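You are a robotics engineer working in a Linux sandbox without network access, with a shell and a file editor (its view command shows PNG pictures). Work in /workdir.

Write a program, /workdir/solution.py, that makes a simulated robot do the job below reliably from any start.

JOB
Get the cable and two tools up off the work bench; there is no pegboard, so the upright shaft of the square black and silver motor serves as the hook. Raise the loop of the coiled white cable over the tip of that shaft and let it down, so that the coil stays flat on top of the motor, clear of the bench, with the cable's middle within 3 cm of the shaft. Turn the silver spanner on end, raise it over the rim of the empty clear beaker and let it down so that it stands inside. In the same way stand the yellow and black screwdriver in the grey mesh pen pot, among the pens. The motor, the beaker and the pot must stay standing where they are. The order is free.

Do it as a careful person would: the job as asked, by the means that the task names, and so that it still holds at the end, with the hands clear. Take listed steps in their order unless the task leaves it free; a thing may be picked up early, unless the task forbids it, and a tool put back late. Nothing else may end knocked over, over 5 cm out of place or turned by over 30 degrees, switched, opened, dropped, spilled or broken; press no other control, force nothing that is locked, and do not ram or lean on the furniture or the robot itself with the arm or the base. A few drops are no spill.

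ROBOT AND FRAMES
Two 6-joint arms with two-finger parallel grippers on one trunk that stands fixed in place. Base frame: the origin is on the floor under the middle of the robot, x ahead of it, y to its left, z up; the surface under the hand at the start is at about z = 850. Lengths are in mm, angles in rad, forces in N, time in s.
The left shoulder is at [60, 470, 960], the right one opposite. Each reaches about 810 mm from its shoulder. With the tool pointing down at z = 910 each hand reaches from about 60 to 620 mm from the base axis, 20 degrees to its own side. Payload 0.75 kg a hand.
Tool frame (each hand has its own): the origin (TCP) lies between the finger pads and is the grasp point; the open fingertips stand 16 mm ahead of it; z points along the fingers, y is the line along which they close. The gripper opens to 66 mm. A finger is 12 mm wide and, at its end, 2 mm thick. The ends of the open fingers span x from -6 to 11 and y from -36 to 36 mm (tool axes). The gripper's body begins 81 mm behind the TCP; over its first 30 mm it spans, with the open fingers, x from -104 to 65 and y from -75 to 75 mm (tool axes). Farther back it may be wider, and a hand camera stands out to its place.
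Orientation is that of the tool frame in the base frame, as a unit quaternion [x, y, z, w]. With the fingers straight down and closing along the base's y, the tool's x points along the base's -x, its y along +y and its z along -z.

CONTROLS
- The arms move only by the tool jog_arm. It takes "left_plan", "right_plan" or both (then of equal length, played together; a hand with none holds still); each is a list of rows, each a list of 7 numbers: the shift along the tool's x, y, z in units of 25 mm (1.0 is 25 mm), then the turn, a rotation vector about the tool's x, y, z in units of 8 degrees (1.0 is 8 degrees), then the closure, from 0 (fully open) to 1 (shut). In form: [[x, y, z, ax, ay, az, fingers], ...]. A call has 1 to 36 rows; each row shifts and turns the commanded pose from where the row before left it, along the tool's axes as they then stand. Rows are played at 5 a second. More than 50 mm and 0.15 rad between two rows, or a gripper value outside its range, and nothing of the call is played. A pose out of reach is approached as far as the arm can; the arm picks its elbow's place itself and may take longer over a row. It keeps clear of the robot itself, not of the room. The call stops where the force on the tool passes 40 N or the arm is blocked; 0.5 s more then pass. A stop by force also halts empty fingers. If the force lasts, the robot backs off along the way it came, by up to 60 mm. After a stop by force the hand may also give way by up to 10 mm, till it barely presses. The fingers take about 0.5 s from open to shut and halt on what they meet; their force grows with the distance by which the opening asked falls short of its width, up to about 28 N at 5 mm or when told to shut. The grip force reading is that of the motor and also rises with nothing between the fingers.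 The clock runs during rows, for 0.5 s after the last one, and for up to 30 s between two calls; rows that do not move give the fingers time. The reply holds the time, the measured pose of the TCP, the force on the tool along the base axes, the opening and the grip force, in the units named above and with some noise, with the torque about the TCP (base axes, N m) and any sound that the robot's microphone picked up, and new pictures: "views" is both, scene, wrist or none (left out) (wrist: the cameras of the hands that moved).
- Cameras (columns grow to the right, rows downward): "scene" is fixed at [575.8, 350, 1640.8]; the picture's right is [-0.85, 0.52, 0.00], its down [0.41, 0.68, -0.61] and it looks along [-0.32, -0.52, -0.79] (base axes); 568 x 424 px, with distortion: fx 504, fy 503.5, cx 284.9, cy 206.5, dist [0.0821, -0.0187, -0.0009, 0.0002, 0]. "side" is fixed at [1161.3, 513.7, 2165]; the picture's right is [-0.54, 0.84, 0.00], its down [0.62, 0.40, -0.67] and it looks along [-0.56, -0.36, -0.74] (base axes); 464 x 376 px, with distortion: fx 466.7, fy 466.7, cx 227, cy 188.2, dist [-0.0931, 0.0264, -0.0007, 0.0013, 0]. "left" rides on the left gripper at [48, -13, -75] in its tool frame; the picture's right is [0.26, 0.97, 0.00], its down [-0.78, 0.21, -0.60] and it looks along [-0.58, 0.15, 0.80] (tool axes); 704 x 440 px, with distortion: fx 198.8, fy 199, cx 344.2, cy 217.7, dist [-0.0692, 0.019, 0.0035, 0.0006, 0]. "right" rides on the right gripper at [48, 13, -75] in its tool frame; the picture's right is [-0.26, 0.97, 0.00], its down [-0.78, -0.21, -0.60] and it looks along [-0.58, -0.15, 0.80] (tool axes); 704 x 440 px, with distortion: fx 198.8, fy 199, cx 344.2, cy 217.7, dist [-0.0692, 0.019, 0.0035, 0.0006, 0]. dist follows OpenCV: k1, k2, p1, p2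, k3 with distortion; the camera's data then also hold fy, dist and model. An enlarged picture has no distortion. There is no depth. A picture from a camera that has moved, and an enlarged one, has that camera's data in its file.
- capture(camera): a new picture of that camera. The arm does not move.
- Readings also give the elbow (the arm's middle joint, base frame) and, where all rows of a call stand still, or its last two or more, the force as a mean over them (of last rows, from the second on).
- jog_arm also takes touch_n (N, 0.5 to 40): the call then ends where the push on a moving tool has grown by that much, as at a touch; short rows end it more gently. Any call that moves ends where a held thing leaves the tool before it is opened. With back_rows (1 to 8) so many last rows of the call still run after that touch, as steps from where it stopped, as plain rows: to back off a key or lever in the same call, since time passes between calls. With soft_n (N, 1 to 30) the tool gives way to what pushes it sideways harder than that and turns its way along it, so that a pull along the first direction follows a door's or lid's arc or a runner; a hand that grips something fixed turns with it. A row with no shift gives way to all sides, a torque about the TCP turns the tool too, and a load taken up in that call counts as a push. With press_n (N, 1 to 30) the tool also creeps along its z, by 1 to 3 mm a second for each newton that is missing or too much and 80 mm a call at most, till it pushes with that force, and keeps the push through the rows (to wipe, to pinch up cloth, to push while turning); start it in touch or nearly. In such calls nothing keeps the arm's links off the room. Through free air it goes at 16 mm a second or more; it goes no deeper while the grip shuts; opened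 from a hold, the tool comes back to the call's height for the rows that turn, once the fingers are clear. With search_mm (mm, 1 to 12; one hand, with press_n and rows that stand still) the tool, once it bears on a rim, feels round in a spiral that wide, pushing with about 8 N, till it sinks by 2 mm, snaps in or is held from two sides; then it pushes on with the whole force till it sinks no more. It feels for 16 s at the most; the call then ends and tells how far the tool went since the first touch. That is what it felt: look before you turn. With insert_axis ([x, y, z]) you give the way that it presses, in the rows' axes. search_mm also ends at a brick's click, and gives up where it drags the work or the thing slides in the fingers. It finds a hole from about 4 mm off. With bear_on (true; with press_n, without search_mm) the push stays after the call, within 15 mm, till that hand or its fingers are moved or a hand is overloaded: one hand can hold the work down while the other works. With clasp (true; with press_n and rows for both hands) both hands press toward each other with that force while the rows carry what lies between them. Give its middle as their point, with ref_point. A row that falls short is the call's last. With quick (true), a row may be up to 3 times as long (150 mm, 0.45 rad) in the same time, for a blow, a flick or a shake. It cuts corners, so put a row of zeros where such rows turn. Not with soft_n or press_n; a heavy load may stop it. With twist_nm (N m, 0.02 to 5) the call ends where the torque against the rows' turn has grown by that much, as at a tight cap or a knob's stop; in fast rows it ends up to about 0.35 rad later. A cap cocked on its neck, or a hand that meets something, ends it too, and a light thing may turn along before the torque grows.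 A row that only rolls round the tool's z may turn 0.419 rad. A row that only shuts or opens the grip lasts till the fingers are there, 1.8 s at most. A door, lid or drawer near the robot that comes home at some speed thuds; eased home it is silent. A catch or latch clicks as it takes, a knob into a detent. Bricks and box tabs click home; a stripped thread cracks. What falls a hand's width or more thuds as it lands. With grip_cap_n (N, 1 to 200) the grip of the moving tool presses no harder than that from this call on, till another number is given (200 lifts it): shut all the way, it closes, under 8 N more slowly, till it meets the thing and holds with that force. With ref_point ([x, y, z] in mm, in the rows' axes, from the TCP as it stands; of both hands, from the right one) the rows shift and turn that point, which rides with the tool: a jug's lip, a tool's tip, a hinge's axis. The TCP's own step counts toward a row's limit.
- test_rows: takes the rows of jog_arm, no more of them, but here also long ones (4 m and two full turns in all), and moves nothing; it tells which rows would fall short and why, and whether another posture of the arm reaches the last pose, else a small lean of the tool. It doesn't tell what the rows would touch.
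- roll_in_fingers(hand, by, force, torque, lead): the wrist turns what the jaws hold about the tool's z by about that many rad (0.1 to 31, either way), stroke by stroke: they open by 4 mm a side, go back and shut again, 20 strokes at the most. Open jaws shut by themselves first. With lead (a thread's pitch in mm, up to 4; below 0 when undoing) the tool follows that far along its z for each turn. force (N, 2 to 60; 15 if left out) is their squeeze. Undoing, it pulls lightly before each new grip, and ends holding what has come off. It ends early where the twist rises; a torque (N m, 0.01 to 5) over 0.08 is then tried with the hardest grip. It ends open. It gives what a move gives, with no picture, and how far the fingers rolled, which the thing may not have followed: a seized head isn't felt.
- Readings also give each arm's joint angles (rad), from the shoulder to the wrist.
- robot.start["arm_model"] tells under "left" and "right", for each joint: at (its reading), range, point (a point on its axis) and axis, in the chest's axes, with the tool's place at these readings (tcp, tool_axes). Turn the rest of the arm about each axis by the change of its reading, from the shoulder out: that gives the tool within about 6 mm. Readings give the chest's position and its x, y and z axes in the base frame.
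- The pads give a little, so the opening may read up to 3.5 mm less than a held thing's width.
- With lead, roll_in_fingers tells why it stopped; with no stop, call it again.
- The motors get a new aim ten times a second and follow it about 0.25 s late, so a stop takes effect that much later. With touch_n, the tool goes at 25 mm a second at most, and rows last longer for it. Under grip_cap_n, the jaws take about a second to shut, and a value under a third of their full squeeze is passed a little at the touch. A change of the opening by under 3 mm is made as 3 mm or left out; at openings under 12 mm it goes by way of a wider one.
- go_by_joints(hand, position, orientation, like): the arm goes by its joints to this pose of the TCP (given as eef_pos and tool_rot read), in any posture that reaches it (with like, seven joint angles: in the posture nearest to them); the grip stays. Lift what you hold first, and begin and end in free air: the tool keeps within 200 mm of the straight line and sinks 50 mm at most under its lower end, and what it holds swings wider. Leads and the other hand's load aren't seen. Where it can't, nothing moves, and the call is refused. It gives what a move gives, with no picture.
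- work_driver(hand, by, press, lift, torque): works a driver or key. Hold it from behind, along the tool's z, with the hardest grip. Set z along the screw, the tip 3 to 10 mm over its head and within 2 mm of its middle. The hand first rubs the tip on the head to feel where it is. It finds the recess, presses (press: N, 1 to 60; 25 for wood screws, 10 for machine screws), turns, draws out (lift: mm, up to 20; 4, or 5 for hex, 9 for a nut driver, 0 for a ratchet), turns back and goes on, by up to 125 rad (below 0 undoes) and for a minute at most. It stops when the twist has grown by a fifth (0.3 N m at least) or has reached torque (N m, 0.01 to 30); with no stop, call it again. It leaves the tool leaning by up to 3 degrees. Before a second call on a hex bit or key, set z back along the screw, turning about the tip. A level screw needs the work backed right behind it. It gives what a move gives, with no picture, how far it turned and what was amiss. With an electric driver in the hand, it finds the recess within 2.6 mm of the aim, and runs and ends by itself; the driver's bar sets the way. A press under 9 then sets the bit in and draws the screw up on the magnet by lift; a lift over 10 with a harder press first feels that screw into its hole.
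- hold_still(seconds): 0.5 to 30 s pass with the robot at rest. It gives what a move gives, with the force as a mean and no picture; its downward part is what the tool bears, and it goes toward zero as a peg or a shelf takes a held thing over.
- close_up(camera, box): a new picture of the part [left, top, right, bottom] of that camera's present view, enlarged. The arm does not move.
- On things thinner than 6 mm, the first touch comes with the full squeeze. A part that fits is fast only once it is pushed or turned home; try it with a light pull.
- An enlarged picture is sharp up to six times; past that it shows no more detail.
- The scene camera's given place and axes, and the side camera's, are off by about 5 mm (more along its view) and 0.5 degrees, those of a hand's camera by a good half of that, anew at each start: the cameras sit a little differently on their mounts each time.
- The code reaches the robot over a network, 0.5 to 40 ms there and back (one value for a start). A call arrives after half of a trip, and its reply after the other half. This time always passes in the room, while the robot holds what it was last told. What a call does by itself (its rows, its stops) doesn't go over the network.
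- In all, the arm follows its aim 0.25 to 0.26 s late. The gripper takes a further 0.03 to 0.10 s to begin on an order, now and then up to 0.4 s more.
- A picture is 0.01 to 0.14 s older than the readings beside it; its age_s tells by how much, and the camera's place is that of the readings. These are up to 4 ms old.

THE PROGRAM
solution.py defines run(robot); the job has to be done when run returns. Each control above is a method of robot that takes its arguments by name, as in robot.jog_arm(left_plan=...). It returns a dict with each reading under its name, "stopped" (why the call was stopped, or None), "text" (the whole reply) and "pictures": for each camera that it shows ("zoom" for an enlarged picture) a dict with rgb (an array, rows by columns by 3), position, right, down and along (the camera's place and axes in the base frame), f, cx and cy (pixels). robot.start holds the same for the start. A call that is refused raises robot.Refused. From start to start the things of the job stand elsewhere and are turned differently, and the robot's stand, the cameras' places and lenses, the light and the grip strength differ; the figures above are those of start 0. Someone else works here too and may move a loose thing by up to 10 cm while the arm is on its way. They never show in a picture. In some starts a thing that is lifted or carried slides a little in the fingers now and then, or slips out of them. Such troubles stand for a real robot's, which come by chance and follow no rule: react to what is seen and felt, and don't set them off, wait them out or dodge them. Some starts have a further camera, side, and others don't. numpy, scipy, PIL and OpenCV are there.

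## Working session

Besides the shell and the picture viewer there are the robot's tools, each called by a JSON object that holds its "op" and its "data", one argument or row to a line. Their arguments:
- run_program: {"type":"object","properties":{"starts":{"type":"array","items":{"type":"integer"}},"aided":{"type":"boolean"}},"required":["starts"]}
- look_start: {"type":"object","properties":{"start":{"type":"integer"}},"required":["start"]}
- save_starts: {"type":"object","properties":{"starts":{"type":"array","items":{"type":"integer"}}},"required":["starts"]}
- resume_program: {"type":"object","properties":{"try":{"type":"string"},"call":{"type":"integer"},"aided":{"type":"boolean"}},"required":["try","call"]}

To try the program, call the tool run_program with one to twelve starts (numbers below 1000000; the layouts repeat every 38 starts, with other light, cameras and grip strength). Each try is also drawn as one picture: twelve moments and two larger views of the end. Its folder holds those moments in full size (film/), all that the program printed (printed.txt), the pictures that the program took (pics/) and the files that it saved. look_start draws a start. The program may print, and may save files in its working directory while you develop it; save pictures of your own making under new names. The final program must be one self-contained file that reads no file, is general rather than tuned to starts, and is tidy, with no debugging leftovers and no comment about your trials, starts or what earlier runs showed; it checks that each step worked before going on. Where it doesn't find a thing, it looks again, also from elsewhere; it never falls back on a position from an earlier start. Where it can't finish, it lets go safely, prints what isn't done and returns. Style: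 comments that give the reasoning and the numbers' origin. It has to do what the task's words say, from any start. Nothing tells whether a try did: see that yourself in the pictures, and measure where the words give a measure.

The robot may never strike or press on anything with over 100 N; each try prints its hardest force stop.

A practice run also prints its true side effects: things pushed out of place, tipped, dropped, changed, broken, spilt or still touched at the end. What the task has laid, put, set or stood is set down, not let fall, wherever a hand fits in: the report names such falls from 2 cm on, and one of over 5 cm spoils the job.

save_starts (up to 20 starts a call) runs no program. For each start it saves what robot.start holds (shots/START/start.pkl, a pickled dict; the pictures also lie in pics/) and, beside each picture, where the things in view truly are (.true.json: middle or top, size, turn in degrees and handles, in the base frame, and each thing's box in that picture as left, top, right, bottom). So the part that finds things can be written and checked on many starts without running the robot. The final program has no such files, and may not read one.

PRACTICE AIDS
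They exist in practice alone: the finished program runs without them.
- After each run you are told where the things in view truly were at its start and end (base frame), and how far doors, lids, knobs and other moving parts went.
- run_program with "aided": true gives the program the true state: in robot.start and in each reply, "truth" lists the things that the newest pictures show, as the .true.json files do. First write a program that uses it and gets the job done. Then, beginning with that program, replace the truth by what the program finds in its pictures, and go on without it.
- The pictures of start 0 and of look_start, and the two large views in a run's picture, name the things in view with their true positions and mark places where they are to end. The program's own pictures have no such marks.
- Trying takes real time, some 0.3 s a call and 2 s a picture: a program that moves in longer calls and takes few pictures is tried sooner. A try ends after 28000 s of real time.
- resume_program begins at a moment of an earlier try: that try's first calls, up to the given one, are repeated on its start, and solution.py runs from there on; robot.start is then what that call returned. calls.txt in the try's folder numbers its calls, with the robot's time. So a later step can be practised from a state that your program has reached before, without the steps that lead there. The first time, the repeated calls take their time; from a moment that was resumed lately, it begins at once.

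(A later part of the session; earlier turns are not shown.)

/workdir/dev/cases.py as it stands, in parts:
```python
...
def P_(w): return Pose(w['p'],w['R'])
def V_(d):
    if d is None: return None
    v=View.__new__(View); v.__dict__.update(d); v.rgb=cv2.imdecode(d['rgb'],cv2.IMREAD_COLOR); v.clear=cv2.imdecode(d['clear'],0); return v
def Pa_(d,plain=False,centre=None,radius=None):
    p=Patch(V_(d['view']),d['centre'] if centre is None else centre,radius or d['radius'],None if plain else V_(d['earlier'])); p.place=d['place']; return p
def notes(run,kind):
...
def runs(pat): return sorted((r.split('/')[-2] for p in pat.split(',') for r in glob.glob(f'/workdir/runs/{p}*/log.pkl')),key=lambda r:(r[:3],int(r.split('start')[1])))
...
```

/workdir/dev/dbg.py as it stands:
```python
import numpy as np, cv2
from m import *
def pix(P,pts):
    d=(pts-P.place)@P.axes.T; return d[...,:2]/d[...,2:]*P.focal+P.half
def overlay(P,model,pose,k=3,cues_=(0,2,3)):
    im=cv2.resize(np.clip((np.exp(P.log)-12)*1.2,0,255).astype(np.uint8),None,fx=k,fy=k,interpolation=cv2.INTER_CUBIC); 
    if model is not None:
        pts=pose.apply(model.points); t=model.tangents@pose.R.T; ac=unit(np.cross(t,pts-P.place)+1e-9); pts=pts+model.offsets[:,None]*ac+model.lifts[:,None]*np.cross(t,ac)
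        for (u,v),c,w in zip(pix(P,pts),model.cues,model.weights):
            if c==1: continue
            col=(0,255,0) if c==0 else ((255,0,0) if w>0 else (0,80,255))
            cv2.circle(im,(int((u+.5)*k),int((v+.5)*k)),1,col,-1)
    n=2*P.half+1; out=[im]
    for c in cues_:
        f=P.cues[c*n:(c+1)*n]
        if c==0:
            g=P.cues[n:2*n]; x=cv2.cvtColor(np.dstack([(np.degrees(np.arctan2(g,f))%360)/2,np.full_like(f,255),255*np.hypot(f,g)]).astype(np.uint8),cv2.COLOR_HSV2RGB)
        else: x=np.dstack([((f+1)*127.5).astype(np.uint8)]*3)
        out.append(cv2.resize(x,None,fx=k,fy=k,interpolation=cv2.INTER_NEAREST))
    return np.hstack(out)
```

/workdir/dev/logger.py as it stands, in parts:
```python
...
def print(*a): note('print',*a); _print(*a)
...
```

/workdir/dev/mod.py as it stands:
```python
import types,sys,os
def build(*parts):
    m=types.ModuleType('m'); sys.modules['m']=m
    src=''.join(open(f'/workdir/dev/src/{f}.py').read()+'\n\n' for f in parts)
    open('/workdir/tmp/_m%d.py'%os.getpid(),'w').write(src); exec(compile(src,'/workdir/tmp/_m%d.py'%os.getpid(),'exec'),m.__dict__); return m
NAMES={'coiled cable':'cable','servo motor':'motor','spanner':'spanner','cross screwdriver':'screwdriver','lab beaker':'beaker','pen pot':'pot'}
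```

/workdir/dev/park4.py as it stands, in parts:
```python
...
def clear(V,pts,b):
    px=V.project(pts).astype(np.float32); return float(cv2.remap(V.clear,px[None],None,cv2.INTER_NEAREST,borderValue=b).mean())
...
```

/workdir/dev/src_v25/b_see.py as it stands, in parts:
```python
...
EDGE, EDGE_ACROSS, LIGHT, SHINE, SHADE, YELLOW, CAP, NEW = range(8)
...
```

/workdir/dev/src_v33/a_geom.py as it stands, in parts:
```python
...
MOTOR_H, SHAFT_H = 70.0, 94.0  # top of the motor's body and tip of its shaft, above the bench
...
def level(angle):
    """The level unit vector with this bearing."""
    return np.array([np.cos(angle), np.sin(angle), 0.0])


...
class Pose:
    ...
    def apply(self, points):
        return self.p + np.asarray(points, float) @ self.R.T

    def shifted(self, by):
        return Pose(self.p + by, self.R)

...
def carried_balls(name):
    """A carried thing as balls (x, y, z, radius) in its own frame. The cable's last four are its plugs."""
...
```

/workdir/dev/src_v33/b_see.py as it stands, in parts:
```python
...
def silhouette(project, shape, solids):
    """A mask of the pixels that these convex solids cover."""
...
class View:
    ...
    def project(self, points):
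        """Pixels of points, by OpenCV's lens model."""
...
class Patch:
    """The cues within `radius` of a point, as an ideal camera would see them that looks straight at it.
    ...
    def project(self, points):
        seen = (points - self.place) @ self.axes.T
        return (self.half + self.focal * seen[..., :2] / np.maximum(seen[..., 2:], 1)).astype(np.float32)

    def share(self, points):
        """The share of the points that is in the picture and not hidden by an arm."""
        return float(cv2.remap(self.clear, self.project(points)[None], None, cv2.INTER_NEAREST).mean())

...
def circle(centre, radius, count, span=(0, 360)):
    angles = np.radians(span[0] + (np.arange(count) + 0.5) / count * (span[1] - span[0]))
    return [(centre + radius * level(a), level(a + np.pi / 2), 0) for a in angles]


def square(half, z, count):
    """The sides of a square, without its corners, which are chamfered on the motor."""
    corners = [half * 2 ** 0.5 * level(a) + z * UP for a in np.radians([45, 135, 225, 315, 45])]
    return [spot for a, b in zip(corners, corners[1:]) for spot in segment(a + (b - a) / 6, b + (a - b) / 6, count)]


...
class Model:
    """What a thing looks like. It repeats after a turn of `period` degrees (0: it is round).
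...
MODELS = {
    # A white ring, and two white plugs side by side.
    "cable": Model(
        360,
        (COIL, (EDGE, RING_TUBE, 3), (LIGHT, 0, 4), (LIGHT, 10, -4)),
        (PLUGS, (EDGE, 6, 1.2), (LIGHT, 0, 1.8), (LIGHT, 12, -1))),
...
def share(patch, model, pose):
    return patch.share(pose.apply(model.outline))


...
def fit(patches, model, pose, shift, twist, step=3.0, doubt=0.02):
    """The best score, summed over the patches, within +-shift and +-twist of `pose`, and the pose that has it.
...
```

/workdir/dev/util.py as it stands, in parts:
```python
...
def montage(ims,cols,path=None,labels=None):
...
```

{"op": "run_program", "data": {
  "starts": [225,218,228,271,251,138,322,332],
  "aided": true
}}

```text
start 225: the program ran to its end; ended at 87 s after 44 calls; force stops 0; side effects: none; picture: runs/035_start225/film.png
truly, at the start (base frame, mm): coiled cable middle [303.0, -69.0, 857.0], turned -90.0 degrees; servo motor middle [471.0, -84.0, 897.0], turned 146.0 degrees; spanner middle [305.0, -264.0, 854.0], turned 88.0 degrees; beaker top [411.0, -189.0, 854.0], turned -144.0 degrees; cross screwdriver middle [354.0, 205.0, 865.0], turned 23.0 degrees; pen pot top [346.0, 49.0, 854.0], turned 100.0 degrees; ballpoint pen middle [320.0, 59.0, 924.0], turned 99.0 degrees; ballpoint pen middle [367.0, 67.0, 924.0], turned 100.0 degrees; ballpoint pen middle [351.0, 21.0, 924.0], turned 100.0 degrees; pen pot middle [346.0, 49.0, 899.0], turned 100.0 degrees; lab beaker middle [412.0, -188.0, 897.0], turned -144.0 degrees; wooden ball middle [519.0, 99.0, 879.0], turned -90.0 degrees; blue ball middle [519.0, 175.0, 882.0], turned -90.0 degrees; red ball middle [519.0, 251.0, 884.0], turned -90.0 degrees; ball tray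 middle [557.0, 175.0, 863.0], turned -90.0 degrees; turntable switch middle [572.0, -230.0, 905.0], turned to -25.0 degrees (shut -25.0, open 25.0)
truly, at the end (base frame, mm): coiled cable middle [461.0, -107.0, 927.0], turned -58.0 degrees; servo motor middle [471.0, -84.0, 897.0], turned 147.0 degrees; spanner middle [305.0, -264.0, 854.0], turned 88.0 degrees; beaker top [411.0, -189.0, 854.0], turned -144.0 degrees; cross screwdriver middle [354.0, 205.0, 865.0], turned 23.0 degrees; pen pot top [346.0, 49.0, 854.0], turned 100.0 degrees; hex key middle [327.0, -500.0, 853.0], turned -90.0 degrees; ballpoint pen middle [320.0, 59.0, 924.0], turned 99.0 degrees; ballpoint pen middle [367.0, 67.0, 924.0], turned 100.0 degrees; pen pot middle [346.0, 49.0, 899.0], turned 100.0 degrees; ballpoint pen middle [351.0, 21.0, 924.0], turned 100.0 degrees; touch meter switch middle [583.0, -522.0, 910.0], turned to 25.0 degrees (shut -25.0, open 25.0); lab beaker middle [412.0, -188.0, 897.0], turned -144.0 degrees; jar lid middle [340.0, 630.0, 949.0], turned -90.0 degrees; red ball middle [519.0, 251.0, 884.0], turned -90.0 degrees; blue ball middle [519.0, 175.0, 882.0], turned -90.0 degrees
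truly, parts that move: turntable switch turns from -25 (shut) to 25 (open) degrees: -25 at the start, -25 to -25 on the way, -25 at the end; touch meter switch turns from -25 (shut) to 25 (open) degrees: 25 at the start, 25 to 25 on the way, 25 at the end; reset button slides from 0 (shut) to 4 (open) mm: -0 at the start, -0 to -0 on the way, -0 at the end; roll timer switch turns from -25 (shut) to 25 (open) degrees: -25 at the start, -25 to -25 on the way, -25 at the end; grey bench drawer slides from 0 (shut) to 330 (open) mm: 0 at the start, 0 to 0 on the way, 0 at the end
The cable is in its place at the motor.
Not done: the spanner is not seen in its place at the beaker.
Not done: the screwdriver is not seen in its place at the pot.

start 218: the program ran to its end; ended at 167 s after 100 calls; force stops 0; side effects: none; picture: runs/035_start218/film.png
truly, at the start (base frame, mm): coiled cable middle [252.0, -6.0, 857.0], turned -90.0 degrees; servo motor middle [500.0, -141.0, 897.0], turned 152.0 degrees; spanner middle [249.0, -312.0, 854.0], turned 85.0 degrees; beaker top [407.0, -244.0, 854.0], turned 100.0 degrees; cross screwdriver middle [325.0, 178.0, 865.0], turned -17.0 degrees; pen pot top [355.0, -65.0, 854.0], turned 11.0 degrees; ballpoint pen middle [364.0, -39.0, 924.0], turned 11.0 degrees; lab beaker middle [407.0, -246.0, 897.0], turned 100.0 degrees; ballpoint pen middle [327.0, -71.0, 924.0], turned 11.0 degrees; ballpoint pen middle [374.0, -86.0, 924.0], turned 12.0 degrees; turntable switch middle [522.0, -230.0, 905.0], turned to -25.0 degrees (shut -25.0, open 25.0); pen pot middle [355.0, -65.0, 899.0], turned 11.0 degrees; speed dial middle [528.0, -380.0, 910.0], turned to -50.0 degrees (shut -50.0, open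 50.0); wooden ball middle [487.0, 99.0, 879.0], turned -90.0 degrees; blue ball middle [487.0, 175.0, 882.0], turned -90.0 degrees; turntable platter middle [675.0, -318.0, 906.0], turned to 0.0 degrees (shut 0.0, open 360.0)
truly, at the end (base frame, mm): coiled cable middle [478.0, -153.0, 927.0], turned -158.0 degrees; servo motor middle [499.0, -142.0, 897.0], turned 152.0 degrees; spanner middle [249.0, -312.0, 854.0], turned 85.0 degrees; beaker top [407.0, -244.0, 854.0], turned 100.0 degrees; cross screwdriver middle [325.0, 178.0, 865.0], turned -17.0 degrees; pen pot top [355.0, -65.0, 854.0], turned 11.0 degrees; hex key middle [295.0, -500.0, 853.0], turned -90.0 degrees; touch meter switch middle [533.0, -522.0, 910.0], turned to 25.0 degrees (shut -25.0, open 25.0); speed dial middle [528.0, -380.0, 910.0], turned to -50.0 degrees (shut -50.0, open 50.0); lab beaker middle [407.0, -246.0, 897.0], turned 100.0 degrees; jar lid middle [290.0, 630.0, 949.0], turned -90.0 degrees; red ball middle [487.0, 251.0, 884.0], turned -90.0 degrees; blue ball middle [487.0, 175.0, 882.0], turned -90.0 degrees; turntable switch middle [522.0, -230.0, 905.0], turned to -25.0 degrees (shut -25.0, open 25.0); bead jar middle [290.0, 630.0, 901.0], turned -90.0 degrees; bench scale tare button middle [514.0, 395.0, 869.0], slid to -0.0 (shut 0.0, open 2.0)
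truly, parts that move: turntable switch turns from -25 (shut) to 25 (open) degrees: -25 at the start, -25 to -25 on the way, -25 at the end; speed dial turns from -50 (shut) to 50 (open) degrees: -50 at the start, -50 to -50 on the way, -50 at the end; turntable platter turns from 0 (shut) to 360 (open) degrees: 0 at the start, 0 to 0 on the way, 0 at the end; reset button slides from 0 (shut) to 4 (open) mm: -0 at the start, -0 to -0 on the way, -0 at the end; bench scale tare button slides from 0 (shut) to 2 (open) mm: -0 at the start, -0 to -0 on the way, -0 at the end; grey bench drawer slides from 0 (shut) to 330 (open) mm: 0 at the start, 0 to 0 on the way, 0 at the end; roll timer switch turns from -25 (shut) to 25 (open) degrees: -25 at the start, -25 to -25 on the way, -25 at the end; touch meter switch turns from -25 (shut) to 25 (open) degrees: 25 at the start, 25 to 25 on the way, 25 at the end
Setback: the fingers did not close well on the cable.
The cable is in its place at the motor.
Not done: the spanner is not seen in its place at the beaker.
Not done: the screwdriver is not seen in its place at the pot.

start 228: the program ran to its end; ended at 92 s after 53 calls; force stops 0; side effects: none; picture: runs/035_start228/film.png
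truly, at the start (base frame, mm): coiled cable middle [397.0, -96.0, 857.0], turned -90.0 degrees; servo motor middle [537.0, -62.0, 897.0], turned 23.0 degrees; spanner middle [282.0, -282.0, 854.0], turned -150.0 degrees; cross screwdriver middle [297.0, 136.0, 865.0], turned 135.0 degrees; pen pot top [440.0, 101.0, 854.0], turned -90.0 degrees; ballpoint pen middle [416.0, 87.0, 924.0], turned -90.0 degrees; ballpoint pen middle [440.0, 129.0, 924.0], turned -90.0 degrees; ballpoint pen middle [464.0, 87.0, 924.0], turned -90.0 degrees; pen pot middle [440.0, 101.0, 899.0], turned -90.0 degrees; turntable switch middle [522.0, -230.0, 905.0], turned to -25.0 degrees (shut -25.0, open 25.0); lab beaker middle [520.0, -164.0, 897.0], turned 47.0 degrees; wooden ball middle [552.0, 130.0, 879.0], turned -90.0 degrees; blue ball middle [552.0, 206.0, 882.0], turned -90.0 degrees; speed dial middle [528.0, -380.0, 910.0], turned to -50.0 degrees (shut -50.0, open 50.0); reset button middle [630.0, -115.0, 899.0], slid to -0.0 (shut 0.0, open 4.0); roll timer switch middle [623.0, -45.0, 900.0], turned to -25.0 degrees (shut -25.0, open 25.0)
truly, at the end (base frame, mm): coiled cable middle [530.0, -66.0, 927.0], turned -139.0 degrees; servo motor middle [537.0, -62.0, 897.0], turned 23.0 degrees; spanner middle [282.0, -282.0, 854.0], turned -150.0 degrees; cross screwdriver middle [297.0, 136.0, 865.0], turned 135.0 degrees; pen pot top [440.0, 101.0, 854.0], turned -90.0 degrees; hex key middle [360.0, -469.0, 853.0], turned -90.0 degrees; ballpoint pen middle [440.0, 129.0, 924.0], turned -90.0 degrees; ballpoint pen middle [416.0, 87.0, 924.0], turned -90.0 degrees; jar lid middle [290.0, 630.0, 949.0], turned -90.0 degrees; pen pot middle [440.0, 101.0, 899.0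], turned -90.0 degrees; ballpoint pen middle [464.0, 87.0, 924.0], turned -90.0 degrees; turntable switch middle [522.0, -230.0, 905.0], turned to -25.0 degrees (shut -25.0, open 25.0); speed dial middle [528.0, -380.0, 910.0], turned to -50.0 degrees (shut -50.0, open 50.0); bead jar middle [290.0, 630.0, 901.0], turned -90.0 degrees; lab beaker middle [520.0, -164.0, 897.0], turned 47.0 degrees; bench scale tare button middle [514.0, 395.0, 869.0], slid to -0.0 (shut 0.0, open 2.0)
truly, parts that move: turntable switch turns from -25 (shut) to 25 (open) degrees: -25 at the start, -25 to -25 on the way, -25 at the end; speed dial turns from -50 (shut) to 50 (open) degrees: -50 at the start, -50 to -50 on the way, -50 at the end; reset button slides from 0 (shut) to 4 (open) mm: -0 at the start, -0 to -0 on the way, -0 at the end; roll timer switch turns from -25 (shut) to 25 (open) degrees: -25 at the start, -25 to -25 on the way, -25 at the end; bench scale tare button slides from 0 (shut) to 2 (open) mm: -0 at the start, -0 to -0 on the way, -0 at the end; turntable platter turns from 0 (shut) to 360 (open) degrees: 0 at the start, 0 to 0 on the way, 0 at the end
The cable is in its place at the motor.
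Not done: the spanner is not seen in its place at the beaker.
Not done: the screwdriver is not seen in its place at the pot.

start 271: the program ran to its end; ended at 81 s after 39 calls; force stops 0; side effects: none; picture: runs/035_start271/film.png
truly, at the start (base frame, mm): coiled cable middle [337.0, 4.0, 857.0], turned -90.0 degrees; servo motor middle [355.0, -112.0, 897.0], turned 1.0 degrees; spanner middle [275.0, -165.0, 854.0], turned -104.0 degrees; beaker top [406.0, -212.0, 854.0], turned -106.0 degrees; cross screwdriver middle [257.0, 230.0, 865.0], turned -92.0 degrees; pen pot top [353.0, 186.0, 854.0], turned 0.0 degrees; ballpoint pen middle [325.0, 186.0, 924.0], turned 0.0 degrees; ballpoint pen middle [367.0, 162.0, 924.0], turned 0.0 degrees; ballpoint pen middle [367.0, 210.0, 924.0], turned -1.0 degrees; lab beaker middle [406.0, -210.0, 897.0], turned -106.0 degrees; pen pot middle [353.0, 186.0, 899.0], turned 0.0 degrees; turntable switch middle [522.0, -180.0, 905.0], turned to -25.0 degrees (shut -25.0, open 25.0); wooden ball middle [502.0, 149.0, 879.0], turned -90.0 degrees; speed dial middle [528.0, -330.0, 910.0], turned to -50.0 degrees (shut -50.0, open 50.0); blue ball middle [502.0, 225.0, 882.0], turned -90.0 degrees; red ball middle [502.0, 301.0, 884.0], turned -90.0 degrees
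truly, at the end (base frame, mm): coiled cable middle [364.0, -107.0, 927.0], turned 47.0 degrees; servo motor middle [355.0, -112.0, 897.0], turned 1.0 degrees; spanner middle [275.0, -165.0, 854.0], turned -104.0 degrees; beaker top [406.0, -212.0, 854.0], turned -106.0 degrees; cross screwdriver middle [257.0, 230.0, 865.0], turned -92.0 degrees; pen pot top [353.0, 186.0, 854.0], turned 0.0 degrees; ballpoint pen middle [325.0, 186.0, 924.0], turned 0.0 degrees; hex key middle [310.0, -450.0, 853.0], turned -90.0 degrees; ballpoint pen middle [367.0, 210.0, 924.0], turned -1.0 degrees; ballpoint pen middle [367.0, 162.0, 924.0], turned 0.0 degrees; pen pot middle [353.0, 186.0, 899.0], turned 0.0 degrees; touch meter switch middle [533.0, -472.0, 910.0], turned to 25.0 degrees (shut -25.0, open 25.0); zero button middle [529.0, -565.0, 909.0], slid to -0.0 (shut 0.0, open 4.0); speed dial middle [528.0, -330.0, 910.0], turned to -50.0 degrees (shut -50.0, open 50.0); lab beaker middle [406.0, -210.0, 897.0], turned -106.0 degrees; red ball middle [502.0, 301.0, 884.0], turned -90.0 degrees
truly, parts that move: turntable switch turns from -25 (shut) to 25 (open) degrees: -25 at the start, -25 to -25 on the way, -25 at the end; speed dial turns from -50 (shut) to 50 (open) degrees: -50 at the start, -50 to -50 on the way, -50 at the end; reset button slides from 0 (shut) to 4 (open) mm: -0 at the start, -0 to -0 on the way, -0 at the end; roll timer switch turns from -25 (shut) to 25 (open) degrees: -25 at the start, -25 to -25 on the way, -25 at the end; grey bench drawer slides from 0 (shut) to 330 (open) mm: 0 at the start, 0 to 0 on the way, 0 at the end; turntable platter turns from 0 (shut) to 360 (open) degrees: 0 at the start, 0 to 0 on the way, 0 at the end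; touch meter switch turns from -25 (shut) to 25 (open) degrees: 25 at the start, 25 to 25 on the way, 25 at the end; zero button slides from 0 (shut) to 4 (open) mm: -0 at the start, -0 to -0 on the way, -0 at the end
The cable is in its place at the motor.
Not done: the spanner is not seen in its place at the beaker.
Not done: the screwdriver is not seen in its place at the pot.

start 251: the program ran to its end; ended at 77 s after 39 calls; force stops 0; side effects: none; picture: runs/035_start251/film.png
truly, at the start (base frame, mm): coiled cable middle [319.0, 0.0, 857.0], turned -90.0 degrees; servo motor middle [416.0, -72.0, 897.0], turned 43.0 degrees; spanner middle [274.0, -292.0, 854.0], turned 111.0 degrees; beaker top [383.0, -344.0, 854.0], turned 93.0 degrees; cross screwdriver middle [308.0, 333.0, 865.0], turned -107.0 degrees; pen pot top [426.0, 207.0, 854.0], turned 121.0 degrees; ballpoint pen middle [398.0, 207.0, 924.0], turned 120.0 degrees; ballpoint pen middle [440.0, 183.0, 924.0], turned 121.0 degrees; ballpoint pen middle [440.0, 231.0, 924.0], turned 121.0 degrees; pen pot middle [426.0, 207.0, 899.0], turned 121.0 degrees; wooden ball middle [552.0, 145.0, 879.0], turned -90.0 degrees; lab beaker middle [383.0, -346.0, 897.0], turned 93.0 degrees; turntable switch middle [522.0, -230.0, 905.0], turned to -25.0 degrees (shut -25.0, open 25.0); blue ball middle [552.0, 221.0, 882.0], turned -90.0 degrees; red ball middle [552.0, 297.0, 884.0], turned -90.0 degrees; ball tray middle [590.0, 221.0, 863.0], turned -90.0 degrees
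truly, at the end (base frame, mm): coiled cable middle [419.0, -79.0, 927.0], turned -97.0 degrees; servo motor middle [416.0, -72.0, 897.0], turned 43.0 degrees; spanner middle [274.0, -292.0, 854.0], turned 111.0 degrees; beaker top [383.0, -344.0, 854.0], turned 93.0 degrees; cross screwdriver middle [308.0, 333.0, 865.0], turned -107.0 degrees; pen pot top [426.0, 207.0, 854.0], turned 121.0 degrees; ballpoint pen middle [398.0, 207.0, 924.0], turned 120.0 degrees; lab beaker middle [383.0, -346.0, 897.0], turned 93.0 degrees; ballpoint pen middle [440.0, 231.0, 924.0], turned 121.0 degrees; ballpoint pen middle [440.0, 183.0, 924.0], turned 121.0 degrees; pen pot middle [426.0, 207.0, 899.0], turned 121.0 degrees; hex key middle [360.0, -454.0, 853.0], turned -90.0 degrees; jar lid middle [290.0, 630.0, 949.0], turned -90.0 degrees; bead jar middle [290.0, 630.0, 901.0], turned -90.0 degrees; turntable switch middle [522.0, -230.0, 905.0], turned to -25.0 degrees (shut -25.0, open 25.0); speed dial middle [528.0, -380.0, 910.0], turned to -50.0 degrees (shut -50.0, open 50.0)
truly, parts that move: turntable switch turns from -25 (shut) to 25 (open) degrees: -25 at the start, -25 to -25 on the way, -25 at the end; bench scale tare button slides from 0 (shut) to 2 (open) mm: -0 at the start, -0 to -0 on the way, -0 at the end; speed dial turns from -50 (shut) to 50 (open) degrees: -50 at the start, -50 to -50 on the way, -50 at the end; roll timer switch turns from -25 (shut) to 25 (open) degrees: -25 at the start, -25 to -25 on the way, -25 at the end; reset button slides from 0 (shut) to 4 (open) mm: -0 at the start, -0 to -0 on the way, -0 at the end; grey bench drawer slides from 0 (shut) to 330 (open) mm: 0 at the start, 0 to 0 on the way, 0 at the end
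The cable is in its place at the motor.
Not done: the spanner is not seen in its place at the beaker.
Not done: the screwdriver is not seen in its place at the pot.

start 138: the program ran to its end; ended at 82 s after 45 calls; force stops 0; side effects: none; picture: runs/035_start138/film.png
truly, at the start (base frame, mm): coiled cable middle [250.0, 32.0, 857.0], turned -90.0 degrees; servo motor middle [338.0, -103.0, 897.0], turned -137.0 degrees; spanner middle [306.0, -260.0, 854.0], turned 94.0 degrees; beaker top [410.0, -289.0, 854.0], turned 101.0 degrees; cross screwdriver middle [412.0, 196.0, 865.0], turned -91.0 degrees; ballpoint pen middle [358.0, 58.0, 924.0], turned 169.0 degrees; ballpoint pen middle [348.0, 11.0, 924.0], turned 168.0 degrees; ballpoint pen middle [395.0, 26.0, 924.0], turned 169.0 degrees; pen pot middle [367.0, 32.0, 899.0], turned 169.0 degrees; lab beaker middle [410.0, -291.0, 897.0], turned 101.0 degrees; wooden ball middle [552.0, 48.0, 879.0], turned -90.0 degrees; blue ball middle [552.0, 124.0, 882.0], turned -90.0 degrees; turntable switch middle [522.0, -230.0, 905.0], turned to -25.0 degrees (shut -25.0, open 25.0); red ball middle [552.0, 200.0, 884.0], turned -90.0 degrees; speed dial middle [528.0, -380.0, 910.0], turned to -50.0 degrees (shut -50.0, open 50.0); ball tray middle [590.0, 124.0, 863.0], turned -90.0 degrees
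truly, at the end (base frame, mm): coiled cable middle [352.0, -103.0, 927.0], turned 2.0 degrees; servo motor middle [338.0, -103.0, 897.0], turned -137.0 degrees; spanner middle [306.0, -260.0, 854.0], turned 94.0 degrees; beaker top [410.0, -289.0, 854.0], turned 101.0 degrees; cross screwdriver middle [412.0, 196.0, 865.0], turned -91.0 degrees; pen pot top [367.0, 32.0, 854.0], turned 169.0 degrees; lab beaker middle [410.0, -291.0, 897.0], turned 101.0 degrees; ballpoint pen middle [358.0, 58.0, 924.0], turned 169.0 degrees; jar lid middle [290.0, 630.0, 949.0], turned -90.0 degrees; ballpoint pen middle [348.0, 11.0, 924.0], turned 168.0 degrees; ballpoint pen middle [395.0, 26.0, 924.0], turned 169.0 degrees; pen pot middle [367.0, 32.0, 899.0], turned 169.0 degrees; bead jar middle [290.0, 630.0, 901.0], turned -90.0 degrees; turntable switch middle [522.0, -230.0, 905.0], turned to -25.0 degrees (shut -25.0, open 25.0); speed dial middle [528.0, -380.0, 910.0], turned to -50.0 degrees (shut -50.0, open 50.0); hex key middle [360.0, -551.0, 853.0], turned -90.0 degrees
truly, parts that move: turntable switch turns from -25 (shut) to 25 (open) degrees: -25 at the start, -25 to -25 on the way, -25 at the end; speed dial turns from -50 (shut) to 50 (open) degrees: -50 at the start, -50 to -50 on the way, -50 at the end; reset button slides from 0 (shut) to 4 (open) mm: -0 at the start, -0 to -0 on the way, -0 at the end; grey bench drawer slides from 0 (shut) to 330 (open) mm: 0 at the start, 0 to 0 on the way, 0 at the end; roll timer switch turns from -25 (shut) to 25 (open) degrees: -25 at the start, -25 to -25 on the way, -25 at the end
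The cable is in its place at the motor.
Not done: the spanner is not seen in its place at the beaker.
Not done: the screwdriver is not seen in its place at the pot.

start 322: the program ran to its end; ended at 99 s after 57 calls; force stops 0; side effects: none; picture: runs/035_start322/film.png
truly, at the start (base frame, mm): coiled cable middle [350.0, 14.0, 857.0], turned -90.0 degrees; servo motor middle [429.0, -143.0, 897.0], turned 39.0 degrees; spanner middle [317.0, -205.0, 854.0], turned 91.0 degrees; beaker top [430.0, -329.0, 854.0], turned -138.0 degrees; cross screwdriver middle [332.0, 172.0, 865.0], turned 172.0 degrees; pen pot top [440.0, 57.0, 854.0], turned -90.0 degrees; ballpoint pen middle [416.0, 43.0, 924.0], turned -90.0 degrees; ballpoint pen middle [440.0, 85.0, 924.0], turned -90.0 degrees; lab beaker middle [431.0, -328.0, 897.0], turned -138.0 degrees; turntable switch middle [522.0, -180.0, 905.0], turned to -25.0 degrees (shut -25.0, open 25.0); ballpoint pen middle [464.0, 43.0, 924.0], turned -90.0 degrees; pen pot middle [440.0, 57.0, 899.0], turned -90.0 degrees; speed dial middle [528.0, -330.0, 910.0], turned to -50.0 degrees (shut -50.0, open 50.0); wooden ball middle [552.0, 86.0, 879.0], turned -90.0 degrees; blue ball middle [552.0, 162.0, 882.0], turned -90.0 degrees; reset button middle [630.0, -65.0, 899.0], slid to -0.0 (shut 0.0, open 4.0)
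truly, at the end (base frame, mm): coiled cable middle [431.0, -148.0, 927.0], turned -88.0 degrees; servo motor middle [429.0, -143.0, 897.0], turned 39.0 degrees; spanner middle [317.0, -205.0, 854.0], turned 91.0 degrees; beaker top [430.0, -329.0, 854.0], turned -138.0 degrees; cross screwdriver middle [332.0, 172.0, 865.0], turned 172.0 degrees; pen pot top [440.0, 57.0, 854.0], turned -90.0 degrees; lab beaker middle [431.0, -328.0, 897.0], turned -138.0 degrees; ballpoint pen middle [440.0, 85.0, 924.0], turned -90.0 degrees; hex key middle [360.0, -513.0, 853.0], turned -90.0 degrees; ballpoint pen middle [416.0, 43.0, 924.0], turned -90.0 degrees; speed dial middle [528.0, -330.0, 910.0], turned to -50.0 degrees (shut -50.0, open 50.0); turntable switch middle [522.0, -180.0, 905.0], turned to -25.0 degrees (shut -25.0, open 25.0); pen pot middle [440.0, 57.0, 899.0], turned -90.0 degrees; jar lid middle [290.0, 680.0, 949.0], turned -90.0 degrees; ballpoint pen middle [464.0, 43.0, 924.0], turned -90.0 degrees; bench scale tare button middle [514.0, 445.0, 869.0], slid to -0.0 (shut 0.0, open 2.0)
truly, parts that move: turntable switch turns from -25 (shut) to 25 (open) degrees: -25 at the start, -25 to -25 on the way, -25 at the end; speed dial turns from -50 (shut) to 50 (open) degrees: -50 at the start, -50 to -50 on the way, -50 at the end; reset button slides from 0 (shut) to 4 (open) mm: -0 at the start, -0 to -0 on the way, -0 at the end; touch meter switch turns from -25 (shut) to 25 (open) degrees: 25 at the start, 25 to 25 on the way, 25 at the end; turntable platter turns from 0 (shut) to 360 (open) degrees: 0 at the start, 0 to 0 on the way, 0 at the end; bench scale tare button slides from 0 (shut) to 2 (open) mm: -0 at the start, -0 to -0 on the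 way, -0 at the end; roll timer switch turns from -25 (shut) to 25 (open) degrees: -25 at the start, -25 to -25 on the way, -25 at the end; grey bench drawer slides from 0 (shut) to 330 (open) mm: 0 at the start, 0 to 0 on the way, 0 at the end
The cable is in its place at the motor.
Not done: the spanner is not seen in its place at the beaker.
Not done: the screwdriver is not seen in its place at the pot.

start 332: the program ran to its end; ended at 71 s after 33 calls; force stops 0; side effects: none; picture: runs/035_start332/film.png
truly, at the start (base frame, mm): coiled cable middle [252.0, -6.0, 857.0], turned -90.0 degrees; servo motor middle [500.0, -141.0, 897.0], turned 152.0 degrees; spanner middle [249.0, -312.0, 854.0], turned 85.0 degrees; beaker top [407.0, -244.0, 854.0], turned 100.0 degrees; cross screwdriver middle [325.0, 178.0, 865.0], turned -17.0 degrees; pen pot top [355.0, -65.0, 854.0], turned 11.0 degrees; ballpoint pen middle [364.0, -39.0, 924.0], turned 11.0 degrees; ballpoint pen middle [327.0, -71.0, 924.0], turned 11.0 degrees; ballpoint pen middle [374.0, -86.0, 924.0], turned 12.0 degrees; pen pot middle [355.0, -65.0, 899.0], turned 11.0 degrees; wooden ball middle [487.0, 99.0, 879.0], turned -90.0 degrees; lab beaker middle [407.0, -246.0, 897.0], turned 100.0 degrees; blue ball middle [487.0, 175.0, 882.0], turned -90.0 degrees; turntable switch middle [522.0, -230.0, 905.0], turned to -25.0 degrees (shut -25.0, open 25.0); red ball middle [487.0, 251.0, 884.0], turned -90.0 degrees; ball tray middle [525.0, 175.0, 863.0], turned -90.0 degrees
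truly, at the end (base frame, mm): coiled cable middle [500.0, -127.0, 927.0], turned 116.0 degrees; servo motor middle [500.0, -141.0, 897.0], turned 152.0 degrees; spanner middle [249.0, -312.0, 854.0], turned 85.0 degrees; beaker top [407.0, -244.0, 854.0], turned 100.0 degrees; cross screwdriver middle [325.0, 178.0, 865.0], turned -17.0 degrees; pen pot top [355.0, -65.0, 854.0], turned 11.0 degrees; lab beaker middle [407.0, -246.0, 897.0], turned 100.0 degrees; ballpoint pen middle [327.0, -71.0, 924.0], turned 11.0 degrees; ballpoint pen middle [374.0, -86.0, 924.0], turned 12.0 degrees; hex key middle [295.0, -500.0, 853.0], turned -90.0 degrees; pen pot middle [355.0, -65.0, 899.0], turned 11.0 degrees; ballpoint pen middle [364.0, -39.0, 924.0], turned 11.0 degrees; jar lid middle [290.0, 630.0, 949.0], turned -90.0 degrees; red ball middle [487.0, 251.0, 884.0], turned -90.0 degrees; blue ball middle [487.0, 175.0, 882.0], turned -90.0 degrees; turntable switch middle [522.0, -230.0, 905.0], turned to -25.0 degrees (shut -25.0, open 25.0)
truly, parts that move: turntable switch turns from -25 (shut) to 25 (open) degrees: -25 at the start, -25 to -25 on the way, -25 at the end; speed dial turns from -50 (shut) to 50 (open) degrees: -50 at the start, -50 to -50 on the way, -50 at the end; reset button slides from 0 (shut) to 4 (open) mm: -0 at the start, -0 to -0 on the way, -0 at the end; roll timer switch turns from -25 (shut) to 25 (open) degrees: -25 at the start, -25 to -25 on the way, -25 at the end; turntable platter turns from 0 (shut) to 360 (open) degrees: 0 at the start, 0 to 0 on the way, 0 at the end
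The cable is in its place at the motor.
Not done: the spanner is not seen in its place at the beaker.
Not done: the screwdriver is not seen in its place at the pot.
```

```bash
cd /workdir/dev; cat cases.py; cat > wv.py <<'E'
from cases import *
C=[c for c in notes('035','wrist')]
ims=[];lab=[]
for c in C:
    w=c['w']
    if w[3]: continue
    d=w[4]; P=Pa_(d); v=V_(d['view'])
    steps=np.arange(-P.half,P.half+1)/P.focal; rays=P.axes[2]+steps[None,:,None]*P.axes[0]+steps[:,None,None]*P.axes[1]
    px=v.project(v.place+rays).astype(np.float32); im=cv2.remap(v.rgb,px,None,cv2.INTER_LINEAR)
    im[P.clear==0]=im[P.clear==0]//2+np.array([0,0,50],np.uint8)
    for u,vv in P.project(P_(w[5]).apply(MODELS['motor'].outline)): cv2.circle(im,(int(u),int(vv)),1,(0,255,0),-1)
    for u,vv in P.project(P_(w[6]).apply(MODELS['cable'].outline)): cv2.circle(im,(int(u),int(vv)),1,(255,0,0),-1)
    ims.append(im[30:-30,30:-30]); lab.append('%s %d'%(c['run'][-3:],c['n']))
montage(ims[:20],5,'../tmp/a.png',lab)
E
python wv.py
```

```text
import os; os.environ['OPENBLAS_NUM_THREADS']='1'
from lg import *
from mod import *
build('a_geom','b_see','c_arm','d_plan','e_job'); from m import *
import m as M_
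from dbg import *
import glob
cv2.setNumThreads(1)
def P_(w): return Pose(w['p'],w['R'])
def V_(d):
    if d is None: return None
    v=View.__new__(View); v.__dict__.update(d); v.rgb=cv2.imdecode(d['rgb'],cv2.IMREAD_COLOR); v.clear=cv2.imdecode(d['clear'],0); return v
def Pa_(d,plain=False,centre=None,radius=None):
    p=Patch(V_(d['view']),d['centre'] if centre is None else centre,radius or d['radius'],None if plain else V_(d['earlier'])); p.place=d['place']; return p
def notes(run,kind):
    f=f'/workdir/tmp/notes_{run}.pkl'
    if not os.path.exists(f):
        out=[]; T={}
        for e in pickle.load(open(f'/workdir/runs/{run}/log.pkl','rb')):
            if 'R' in e:
                n=e['n']
                for t in e['R'].get('truth',[]):
                    if t['name'] in NAMES and 'centre' in t: T[NAMES[t['name']]]=dict(t,n=n)
                if 'left_gripper_width' in e['R']: W={s:(e['R'][s+'_gripper_width'],np.array(e['R'][s+'_eef_pos']),np.array(e['R'][s+'_tool_rot'])) for s in('left','right')}
            elif e['words'][0]!='locate': out.append(dict(run=run,n=n,w=e['words'],T=dict(T),W=W))
        pickle.dump(out,open(f,'wb'))
    return [c for c in pickle.load(open(f,'rb')) if c['w'][0]==kind]
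def runs(pat): return sorted((r.split('/')[-2] for p in pat.split(',') for r in glob.glob(f'/workdir/runs/{p}*/log.pkl')),key=lambda r:(r[:3],int(r.split('start')[1])))
def true_mid(c,name): return np.array(c['T'][name]['centre'])
def true_axis(c,name):
    t=c['T'][name]
    if name=='screwdriver': return unit(np.array(t['centre'])-t['handles'][0])Traceback (most recent call last):
  File "/workdir/dev/wv.py", line 2, in <module>
    C=[c for c in notes('035','wrist')]
                  ~~~~~^^^^^^^^^^^^^^^
  File "/workdir/dev/cases.py", line 19, in notes
    for e in pickle.load(open(f'/workdir/runs/{run}/log.pkl','rb')):
                         ~~~~^^^^^^^^^^^^^^^^^^^^^^^^^^^^^^^^^^^^^
FileNotFoundError: [Errno 2] No such file or directory: '/workdir/runs/035/log.pkl'
```

View /workdir/tmp/a.png

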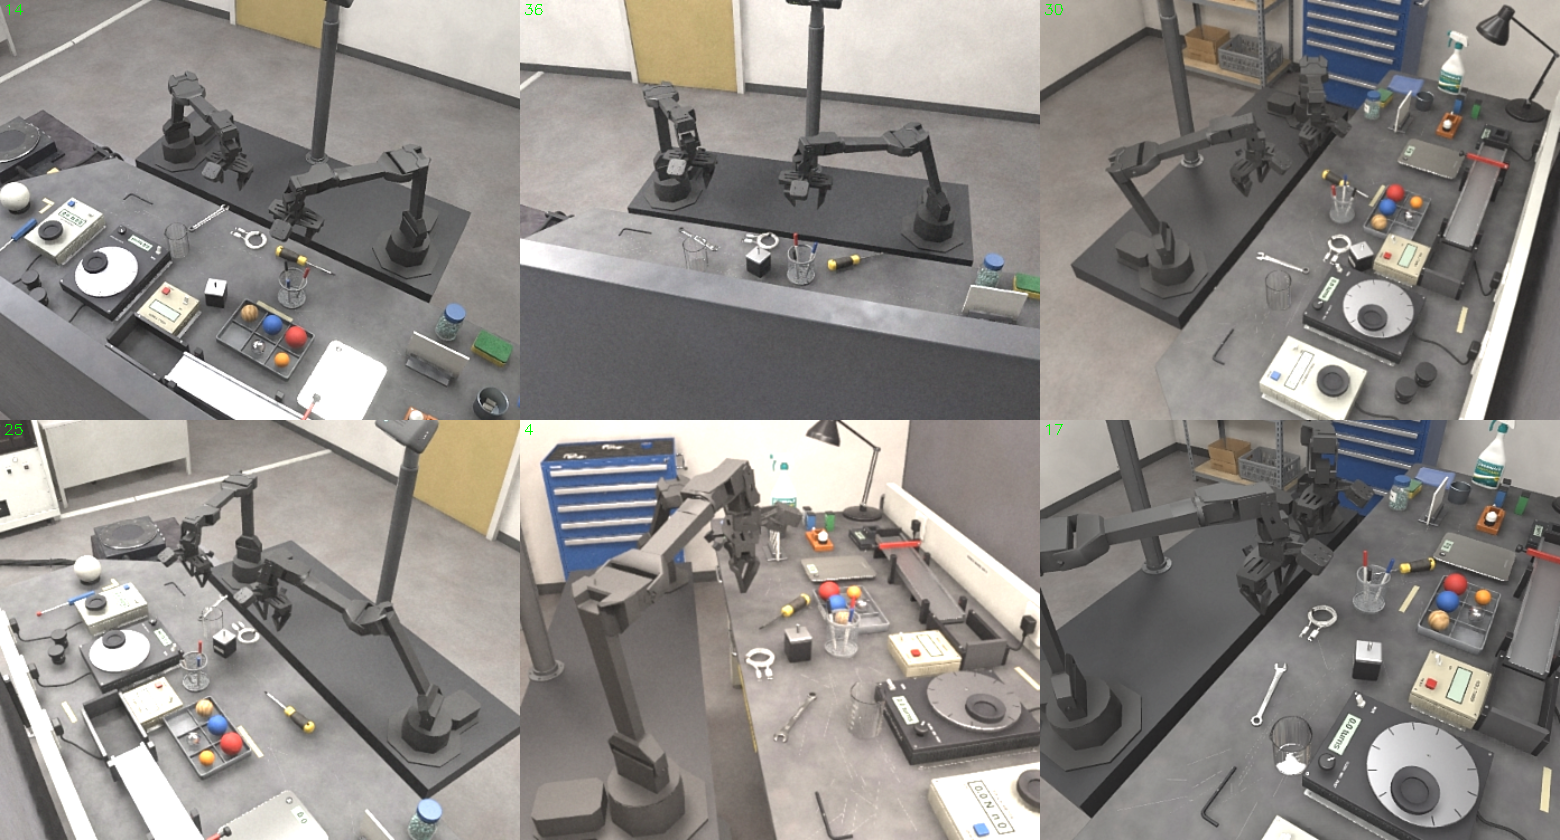

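```bash
cd /workdir/dev; sed -i "s/C=\[c for c in notes('035','wrist')\]/C=[c for r in runs('035') for c in notes(r,'wrist')]/" wv.py; python wv.py
```

```text
(no output)
```

View /workdir/tmp/a.png

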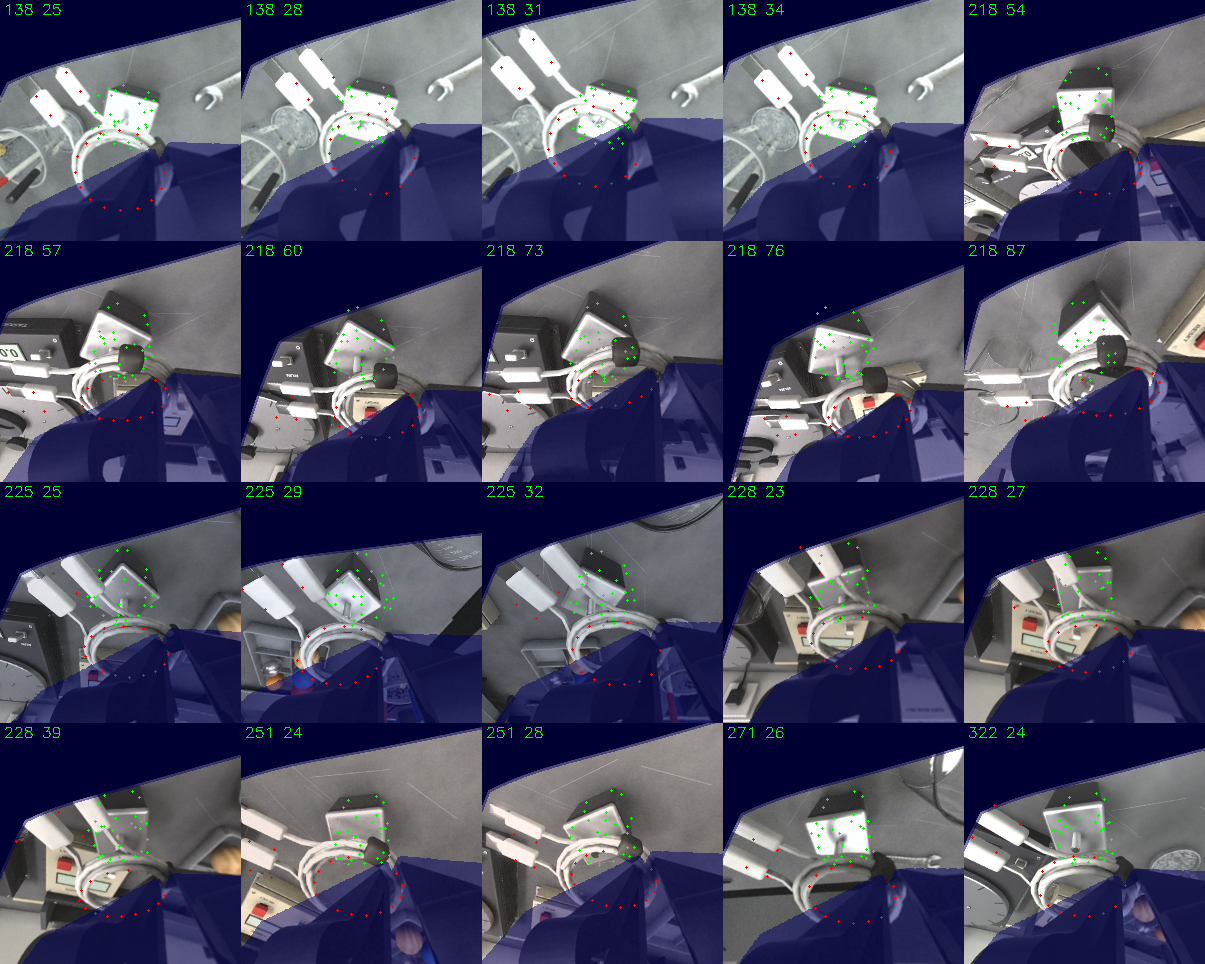

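```bash
cd /workdir/dev; cat > wv2.py <<'E'
from cases import *
import time
C=[c for r in runs('035') for c in notes(r,'wrist')]
TOP=Model(90,(square(27, MOTOR_H - 1, 3), (EDGE, 0, 4)),(square(21, MOTOR_H, 2), (LIGHT, 0, 3)),(square(34, MOTOR_H - 4, 2), (LIGHT, 0, -2)))
res={}
ims=[];lab=[]
for c in C:
    w=c['w']
    if w[3] or not w[2]: continue
    d=w[4]; motor=P_(w[5]); coil=P_(w[6]); ray=w[8]
    tc=c['T']['cable']; tm=c['T']['motor']
    tring=np.array(tc['centre'])-21.5*level(np.radians(tc['yaw'])); trel=tring-np.array([*tm['centre'][:2],850])
    e0=coil.p-motor.p-trel
    out='%s %d e0 %s'%(c['run'][-3:],c['n'],e0.round()); res.setdefault('none',[]).append(e0)
    for mask in (0,1):
        v=V_(d['view'])
        if mask:
            b=carried_balls('cable'); pts=coil.apply(b[:,:3]); cube=8*np.array(list(itertools.product((-1,1),repeat=3)))
            sol=[np.concatenate([pts[i]+cube,pts[(i+1)%12]+cube]) for i in range(12)]+[np.concatenate([pts[12+i]+cube,pts[14+i]+cube]) for i in (0,1)]
            v.clear=v.clear*(1-silhouette(v.project,v.clear.shape,sol))
        P=Patch(v,d['centre'],150)
        for mn,model in (('full',MODELS['motor']),('top',TOP)):
            for side in (6,9):
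                lifts=np.arange(-24,25,3.)
                opts=[fit([P],model,motor.shifted(-l*ray),(side,side,0),(0,0,0.25),doubt=0.04) for l in lifts]
                k=np.argmax([o[0]-0.05*(l/24)**2 for o,l in zip(opts,lifts)]); sc,seen=opts[k]
                e=e0+motor.p-seen.p; e1=e0+lifts[k]*ray
                res.setdefault((mask,mn,side,'all'),[]).append(e); res.setdefault((mask,mn,side,'ray'),[]).append(e1)
                if side==6 and mn=='full': out+=' | s%.2f v%.2f l%d %s %s'%(sc,share(P,model,seen),lifts[k],e.round(),e1.round())
    print(out)
for k,E in res.items():
    E=np.array(E); h=np.hypot(E[:,0],E[:,1]); print(k,'xy rms %.1f max %.1f z rms %.1f max %.1f'%(np.sqrt((h**2).mean()),h.max(),np.sqrt((E[:,2]**2).mean()),abs(E[:,2]).max()))
E
python wv2.py
```

```text
138 25 e0 [-4.  1. -5.] | s0.54 v1.00 l9 [0. 6. 4.] [5. 3. 4.] | s0.31 v0.39 l6 [0. 6. 1.] [2. 3. 1.]
138 28 e0 [-6. -1. -2.] | s0.40 v0.94 l3 [-5.  5.  1.] [-3.  0.  1.] | s0.22 v0.31 l3 [-4.  5.  1.] [-3.  0.  1.]
138 31 e0 [-2.  1. -5.] | s0.45 v0.81 l3 [-2.  3. -2.] [ 1.  2. -2.] | s0.17 v0.22 l-6 [ -4.   7. -11.] [ -7.  -0. -11.]
138 34 e0 [-1.  1. -3.] | s0.38 v0.94 l6 [-2.  2.  3.] [4. 2. 3.] | s0.21 v0.28 l0 [-4.  3. -3.] [-1.  1. -3.]
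218 57 e0 [ -9. -10.   1.] | s0.62 v1.00 l-6 [10. -7. -5.] [ 3. -6. -5.] | s0.52 v0.67 l-6 [11. -7. -5.] [ 3. -6. -5.]
218 60 e0 [  1. -11.   4.] | s0.66 v0.94 l0 [ 7. -7.  4.] [  1. -11.   4.] | s0.50 v0.67 l-3 [ 8. -7.  1.] [ 7. -9.  1.]
218 73 e0 [ -8. -11.  -1.] | s0.43 v1.00 l-6 [11. -5. -7.] [ 3. -7. -7.] | s0.37 v0.47 l-3 [ 6. -8. -4.] [-3. -9. -4.]
218 76 e0 [ -0. -10.   4.] | s0.60 v0.94 l3 [ 1. -8.  7.] [ -6. -12.   7.] | s0.58 v0.92 l3 [ 1. -8.  7.] [ -6. -12.   7.]
218 87 e0 [10. 11. -5.] | s0.43 v1.00 l9 [-2. -5.  4.] [-8.  4.  4.] | s0.25 v0.50 l6 [-1. -0.  1.] [-2.  6.  1.]
225 29 e0 [19. 14. -8.] | s0.68 v1.00 l9 [6. 6. 1.] [5. 5. 1.] | s0.55 v0.69 l12 [7. 5. 4.] [-0.  2.  4.]
225 32 e0 [14. 12. -7.] | s0.49 v1.00 l15 [-0.  5.  8.] [-9. -3.  8.] | s0.40 v0.42 l6 [ 5. 12. -1.] [ 5.  6. -1.]
228 23 e0 [ 1. -2.  1.] | s0.43 v1.00 l3 [ 5. -0.  4.] [ 1. -6.  4.] | s0.19 v0.25 l3 [ 4. -1.  4.] [ 1. -6.  4.]
228 27 e0 [-1. -3.  0.] | s0.47 v0.97 l0 [9. 0. 0.] [-1. -3.  0.] | s0.23 v0.42 l0 [ 6. -1.  0.] [-1. -3.  0.]
228 39 e0 [ 1. -1. -0.] | s0.46 v0.97 l3 [ 4. -0.  3.] [ 0. -6.  3.] | s0.29 v0.50 l0 [ 6.  1. -0.] [ 1. -1. -0.]
251 24 e0 [-3. -2.  1.] | s0.42 v1.00 l-3 [ 2.  6. -2.] [-6. -2. -2.] | s0.44 v0.53 l6 [-1.  6.  7.] [ 1. -1.  7.]
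251 28 e0 [-3. -1.  2.] | s0.55 v1.00 l-3 [-0.  4. -1.] [-6. -1. -1.] | s0.36 v0.44 l6 [1. 3. 8.] [ 1. -0.  8.]
271 26 e0 [0. 3. 3.] | s0.72 v1.00 l-3 [-4.  1. -0.] [ 4.  4. -0.] | s0.52 v0.64 l0 [-2.  1.  3.] [0. 3. 3.]
322 24 e0 [ -3. -11.  -6.] | s0.62 v1.00 l3 [ 3.  0. -3.] [-1. -7. -3.] | s0.44 v0.53 l6 [2. 1. 0.] [ 1. -4.  0.]
322 33 e0 [ -5. -10.  -7.] | s0.63 v0.97 l9 [2. 2. 2.] [1. 1. 2.] | s0.47 v0.67 l3 [ 4.  1. -4.] [-3. -6. -4.]
322 44 e0 [ 1. -3. -1.] | s0.63 v1.00 l-3 [ 6.  1. -4.] [-1. -7. -4.] | s0.34 v0.44 l0 [ 6.  1. -1.] [ 1. -3. -1.]
332 22 e0 [-2. -3.  0.] | s0.57 v1.00 l0 [-12.   3.   0.] [-2. -3.  0.] | s0.15 v0.14 l-6 [-7. -0. -6.] [-4. -9. -6.]
none xy rms 10.1 max 23.7 z rms 4.0 max 8.0
(0, 'full', 6, 'all') xy rms 7.3 max 12.5 z rms 3.8 max 8.1
(0, 'full', 6, 'ray') xy rms 6.9 max 13.9 z rms 3.8 max 8.1
(0, 'full', 9, 'all') xy rms 7.5 max 13.6 z rms 3.6 max 9.5
(0, 'full', 9, 'ray') xy rms 7.3 max 18.9 z rms 3.6 max 9.5
(0, 'top', 6, 'all') xy rms 7.6 max 13.8 z rms 4.0 max 8.1
(0, 'top', 6, 'ray') xy rms 7.1 max 11.4 z rms 4.0 max 8.1
(0, 'top', 9, 'all') xy rms 7.6 max 13.4 z rms 4.6 max 8.1
(0, 'top', 9, 'ray') xy rms 8.3 max 11.6 z rms 4.6 max 8.1
(1, 'full', 6, 'all') xy rms 7.4 max 13.2 z rms 4.6 max 11.2
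(1, 'full', 6, 'ray') xy rms 6.5 max 13.9 z rms 4.6 max 11.2
(1, 'full', 9, 'all') xy rms 7.9 max 13.2 z rms 4.6 max 9.5
(1, 'full', 9, 'ray') xy rms 8.1 max 18.9 z rms 4.6 max 9.5
(1, 'top', 6, 'all') xy rms 7.9 max 14.1 z rms 4.5 max 10.4
(1, 'top', 6, 'ray') xy rms 6.2 max 10.8 z rms 4.5 max 10.4
(1, 'top', 9, 'all') xy rms 8.0 max 13.6 z rms 3.9 max 8.2
(1, 'top', 9, 'ray') xy rms 6.8 max 10.8 z rms 3.9 max 8.2
```

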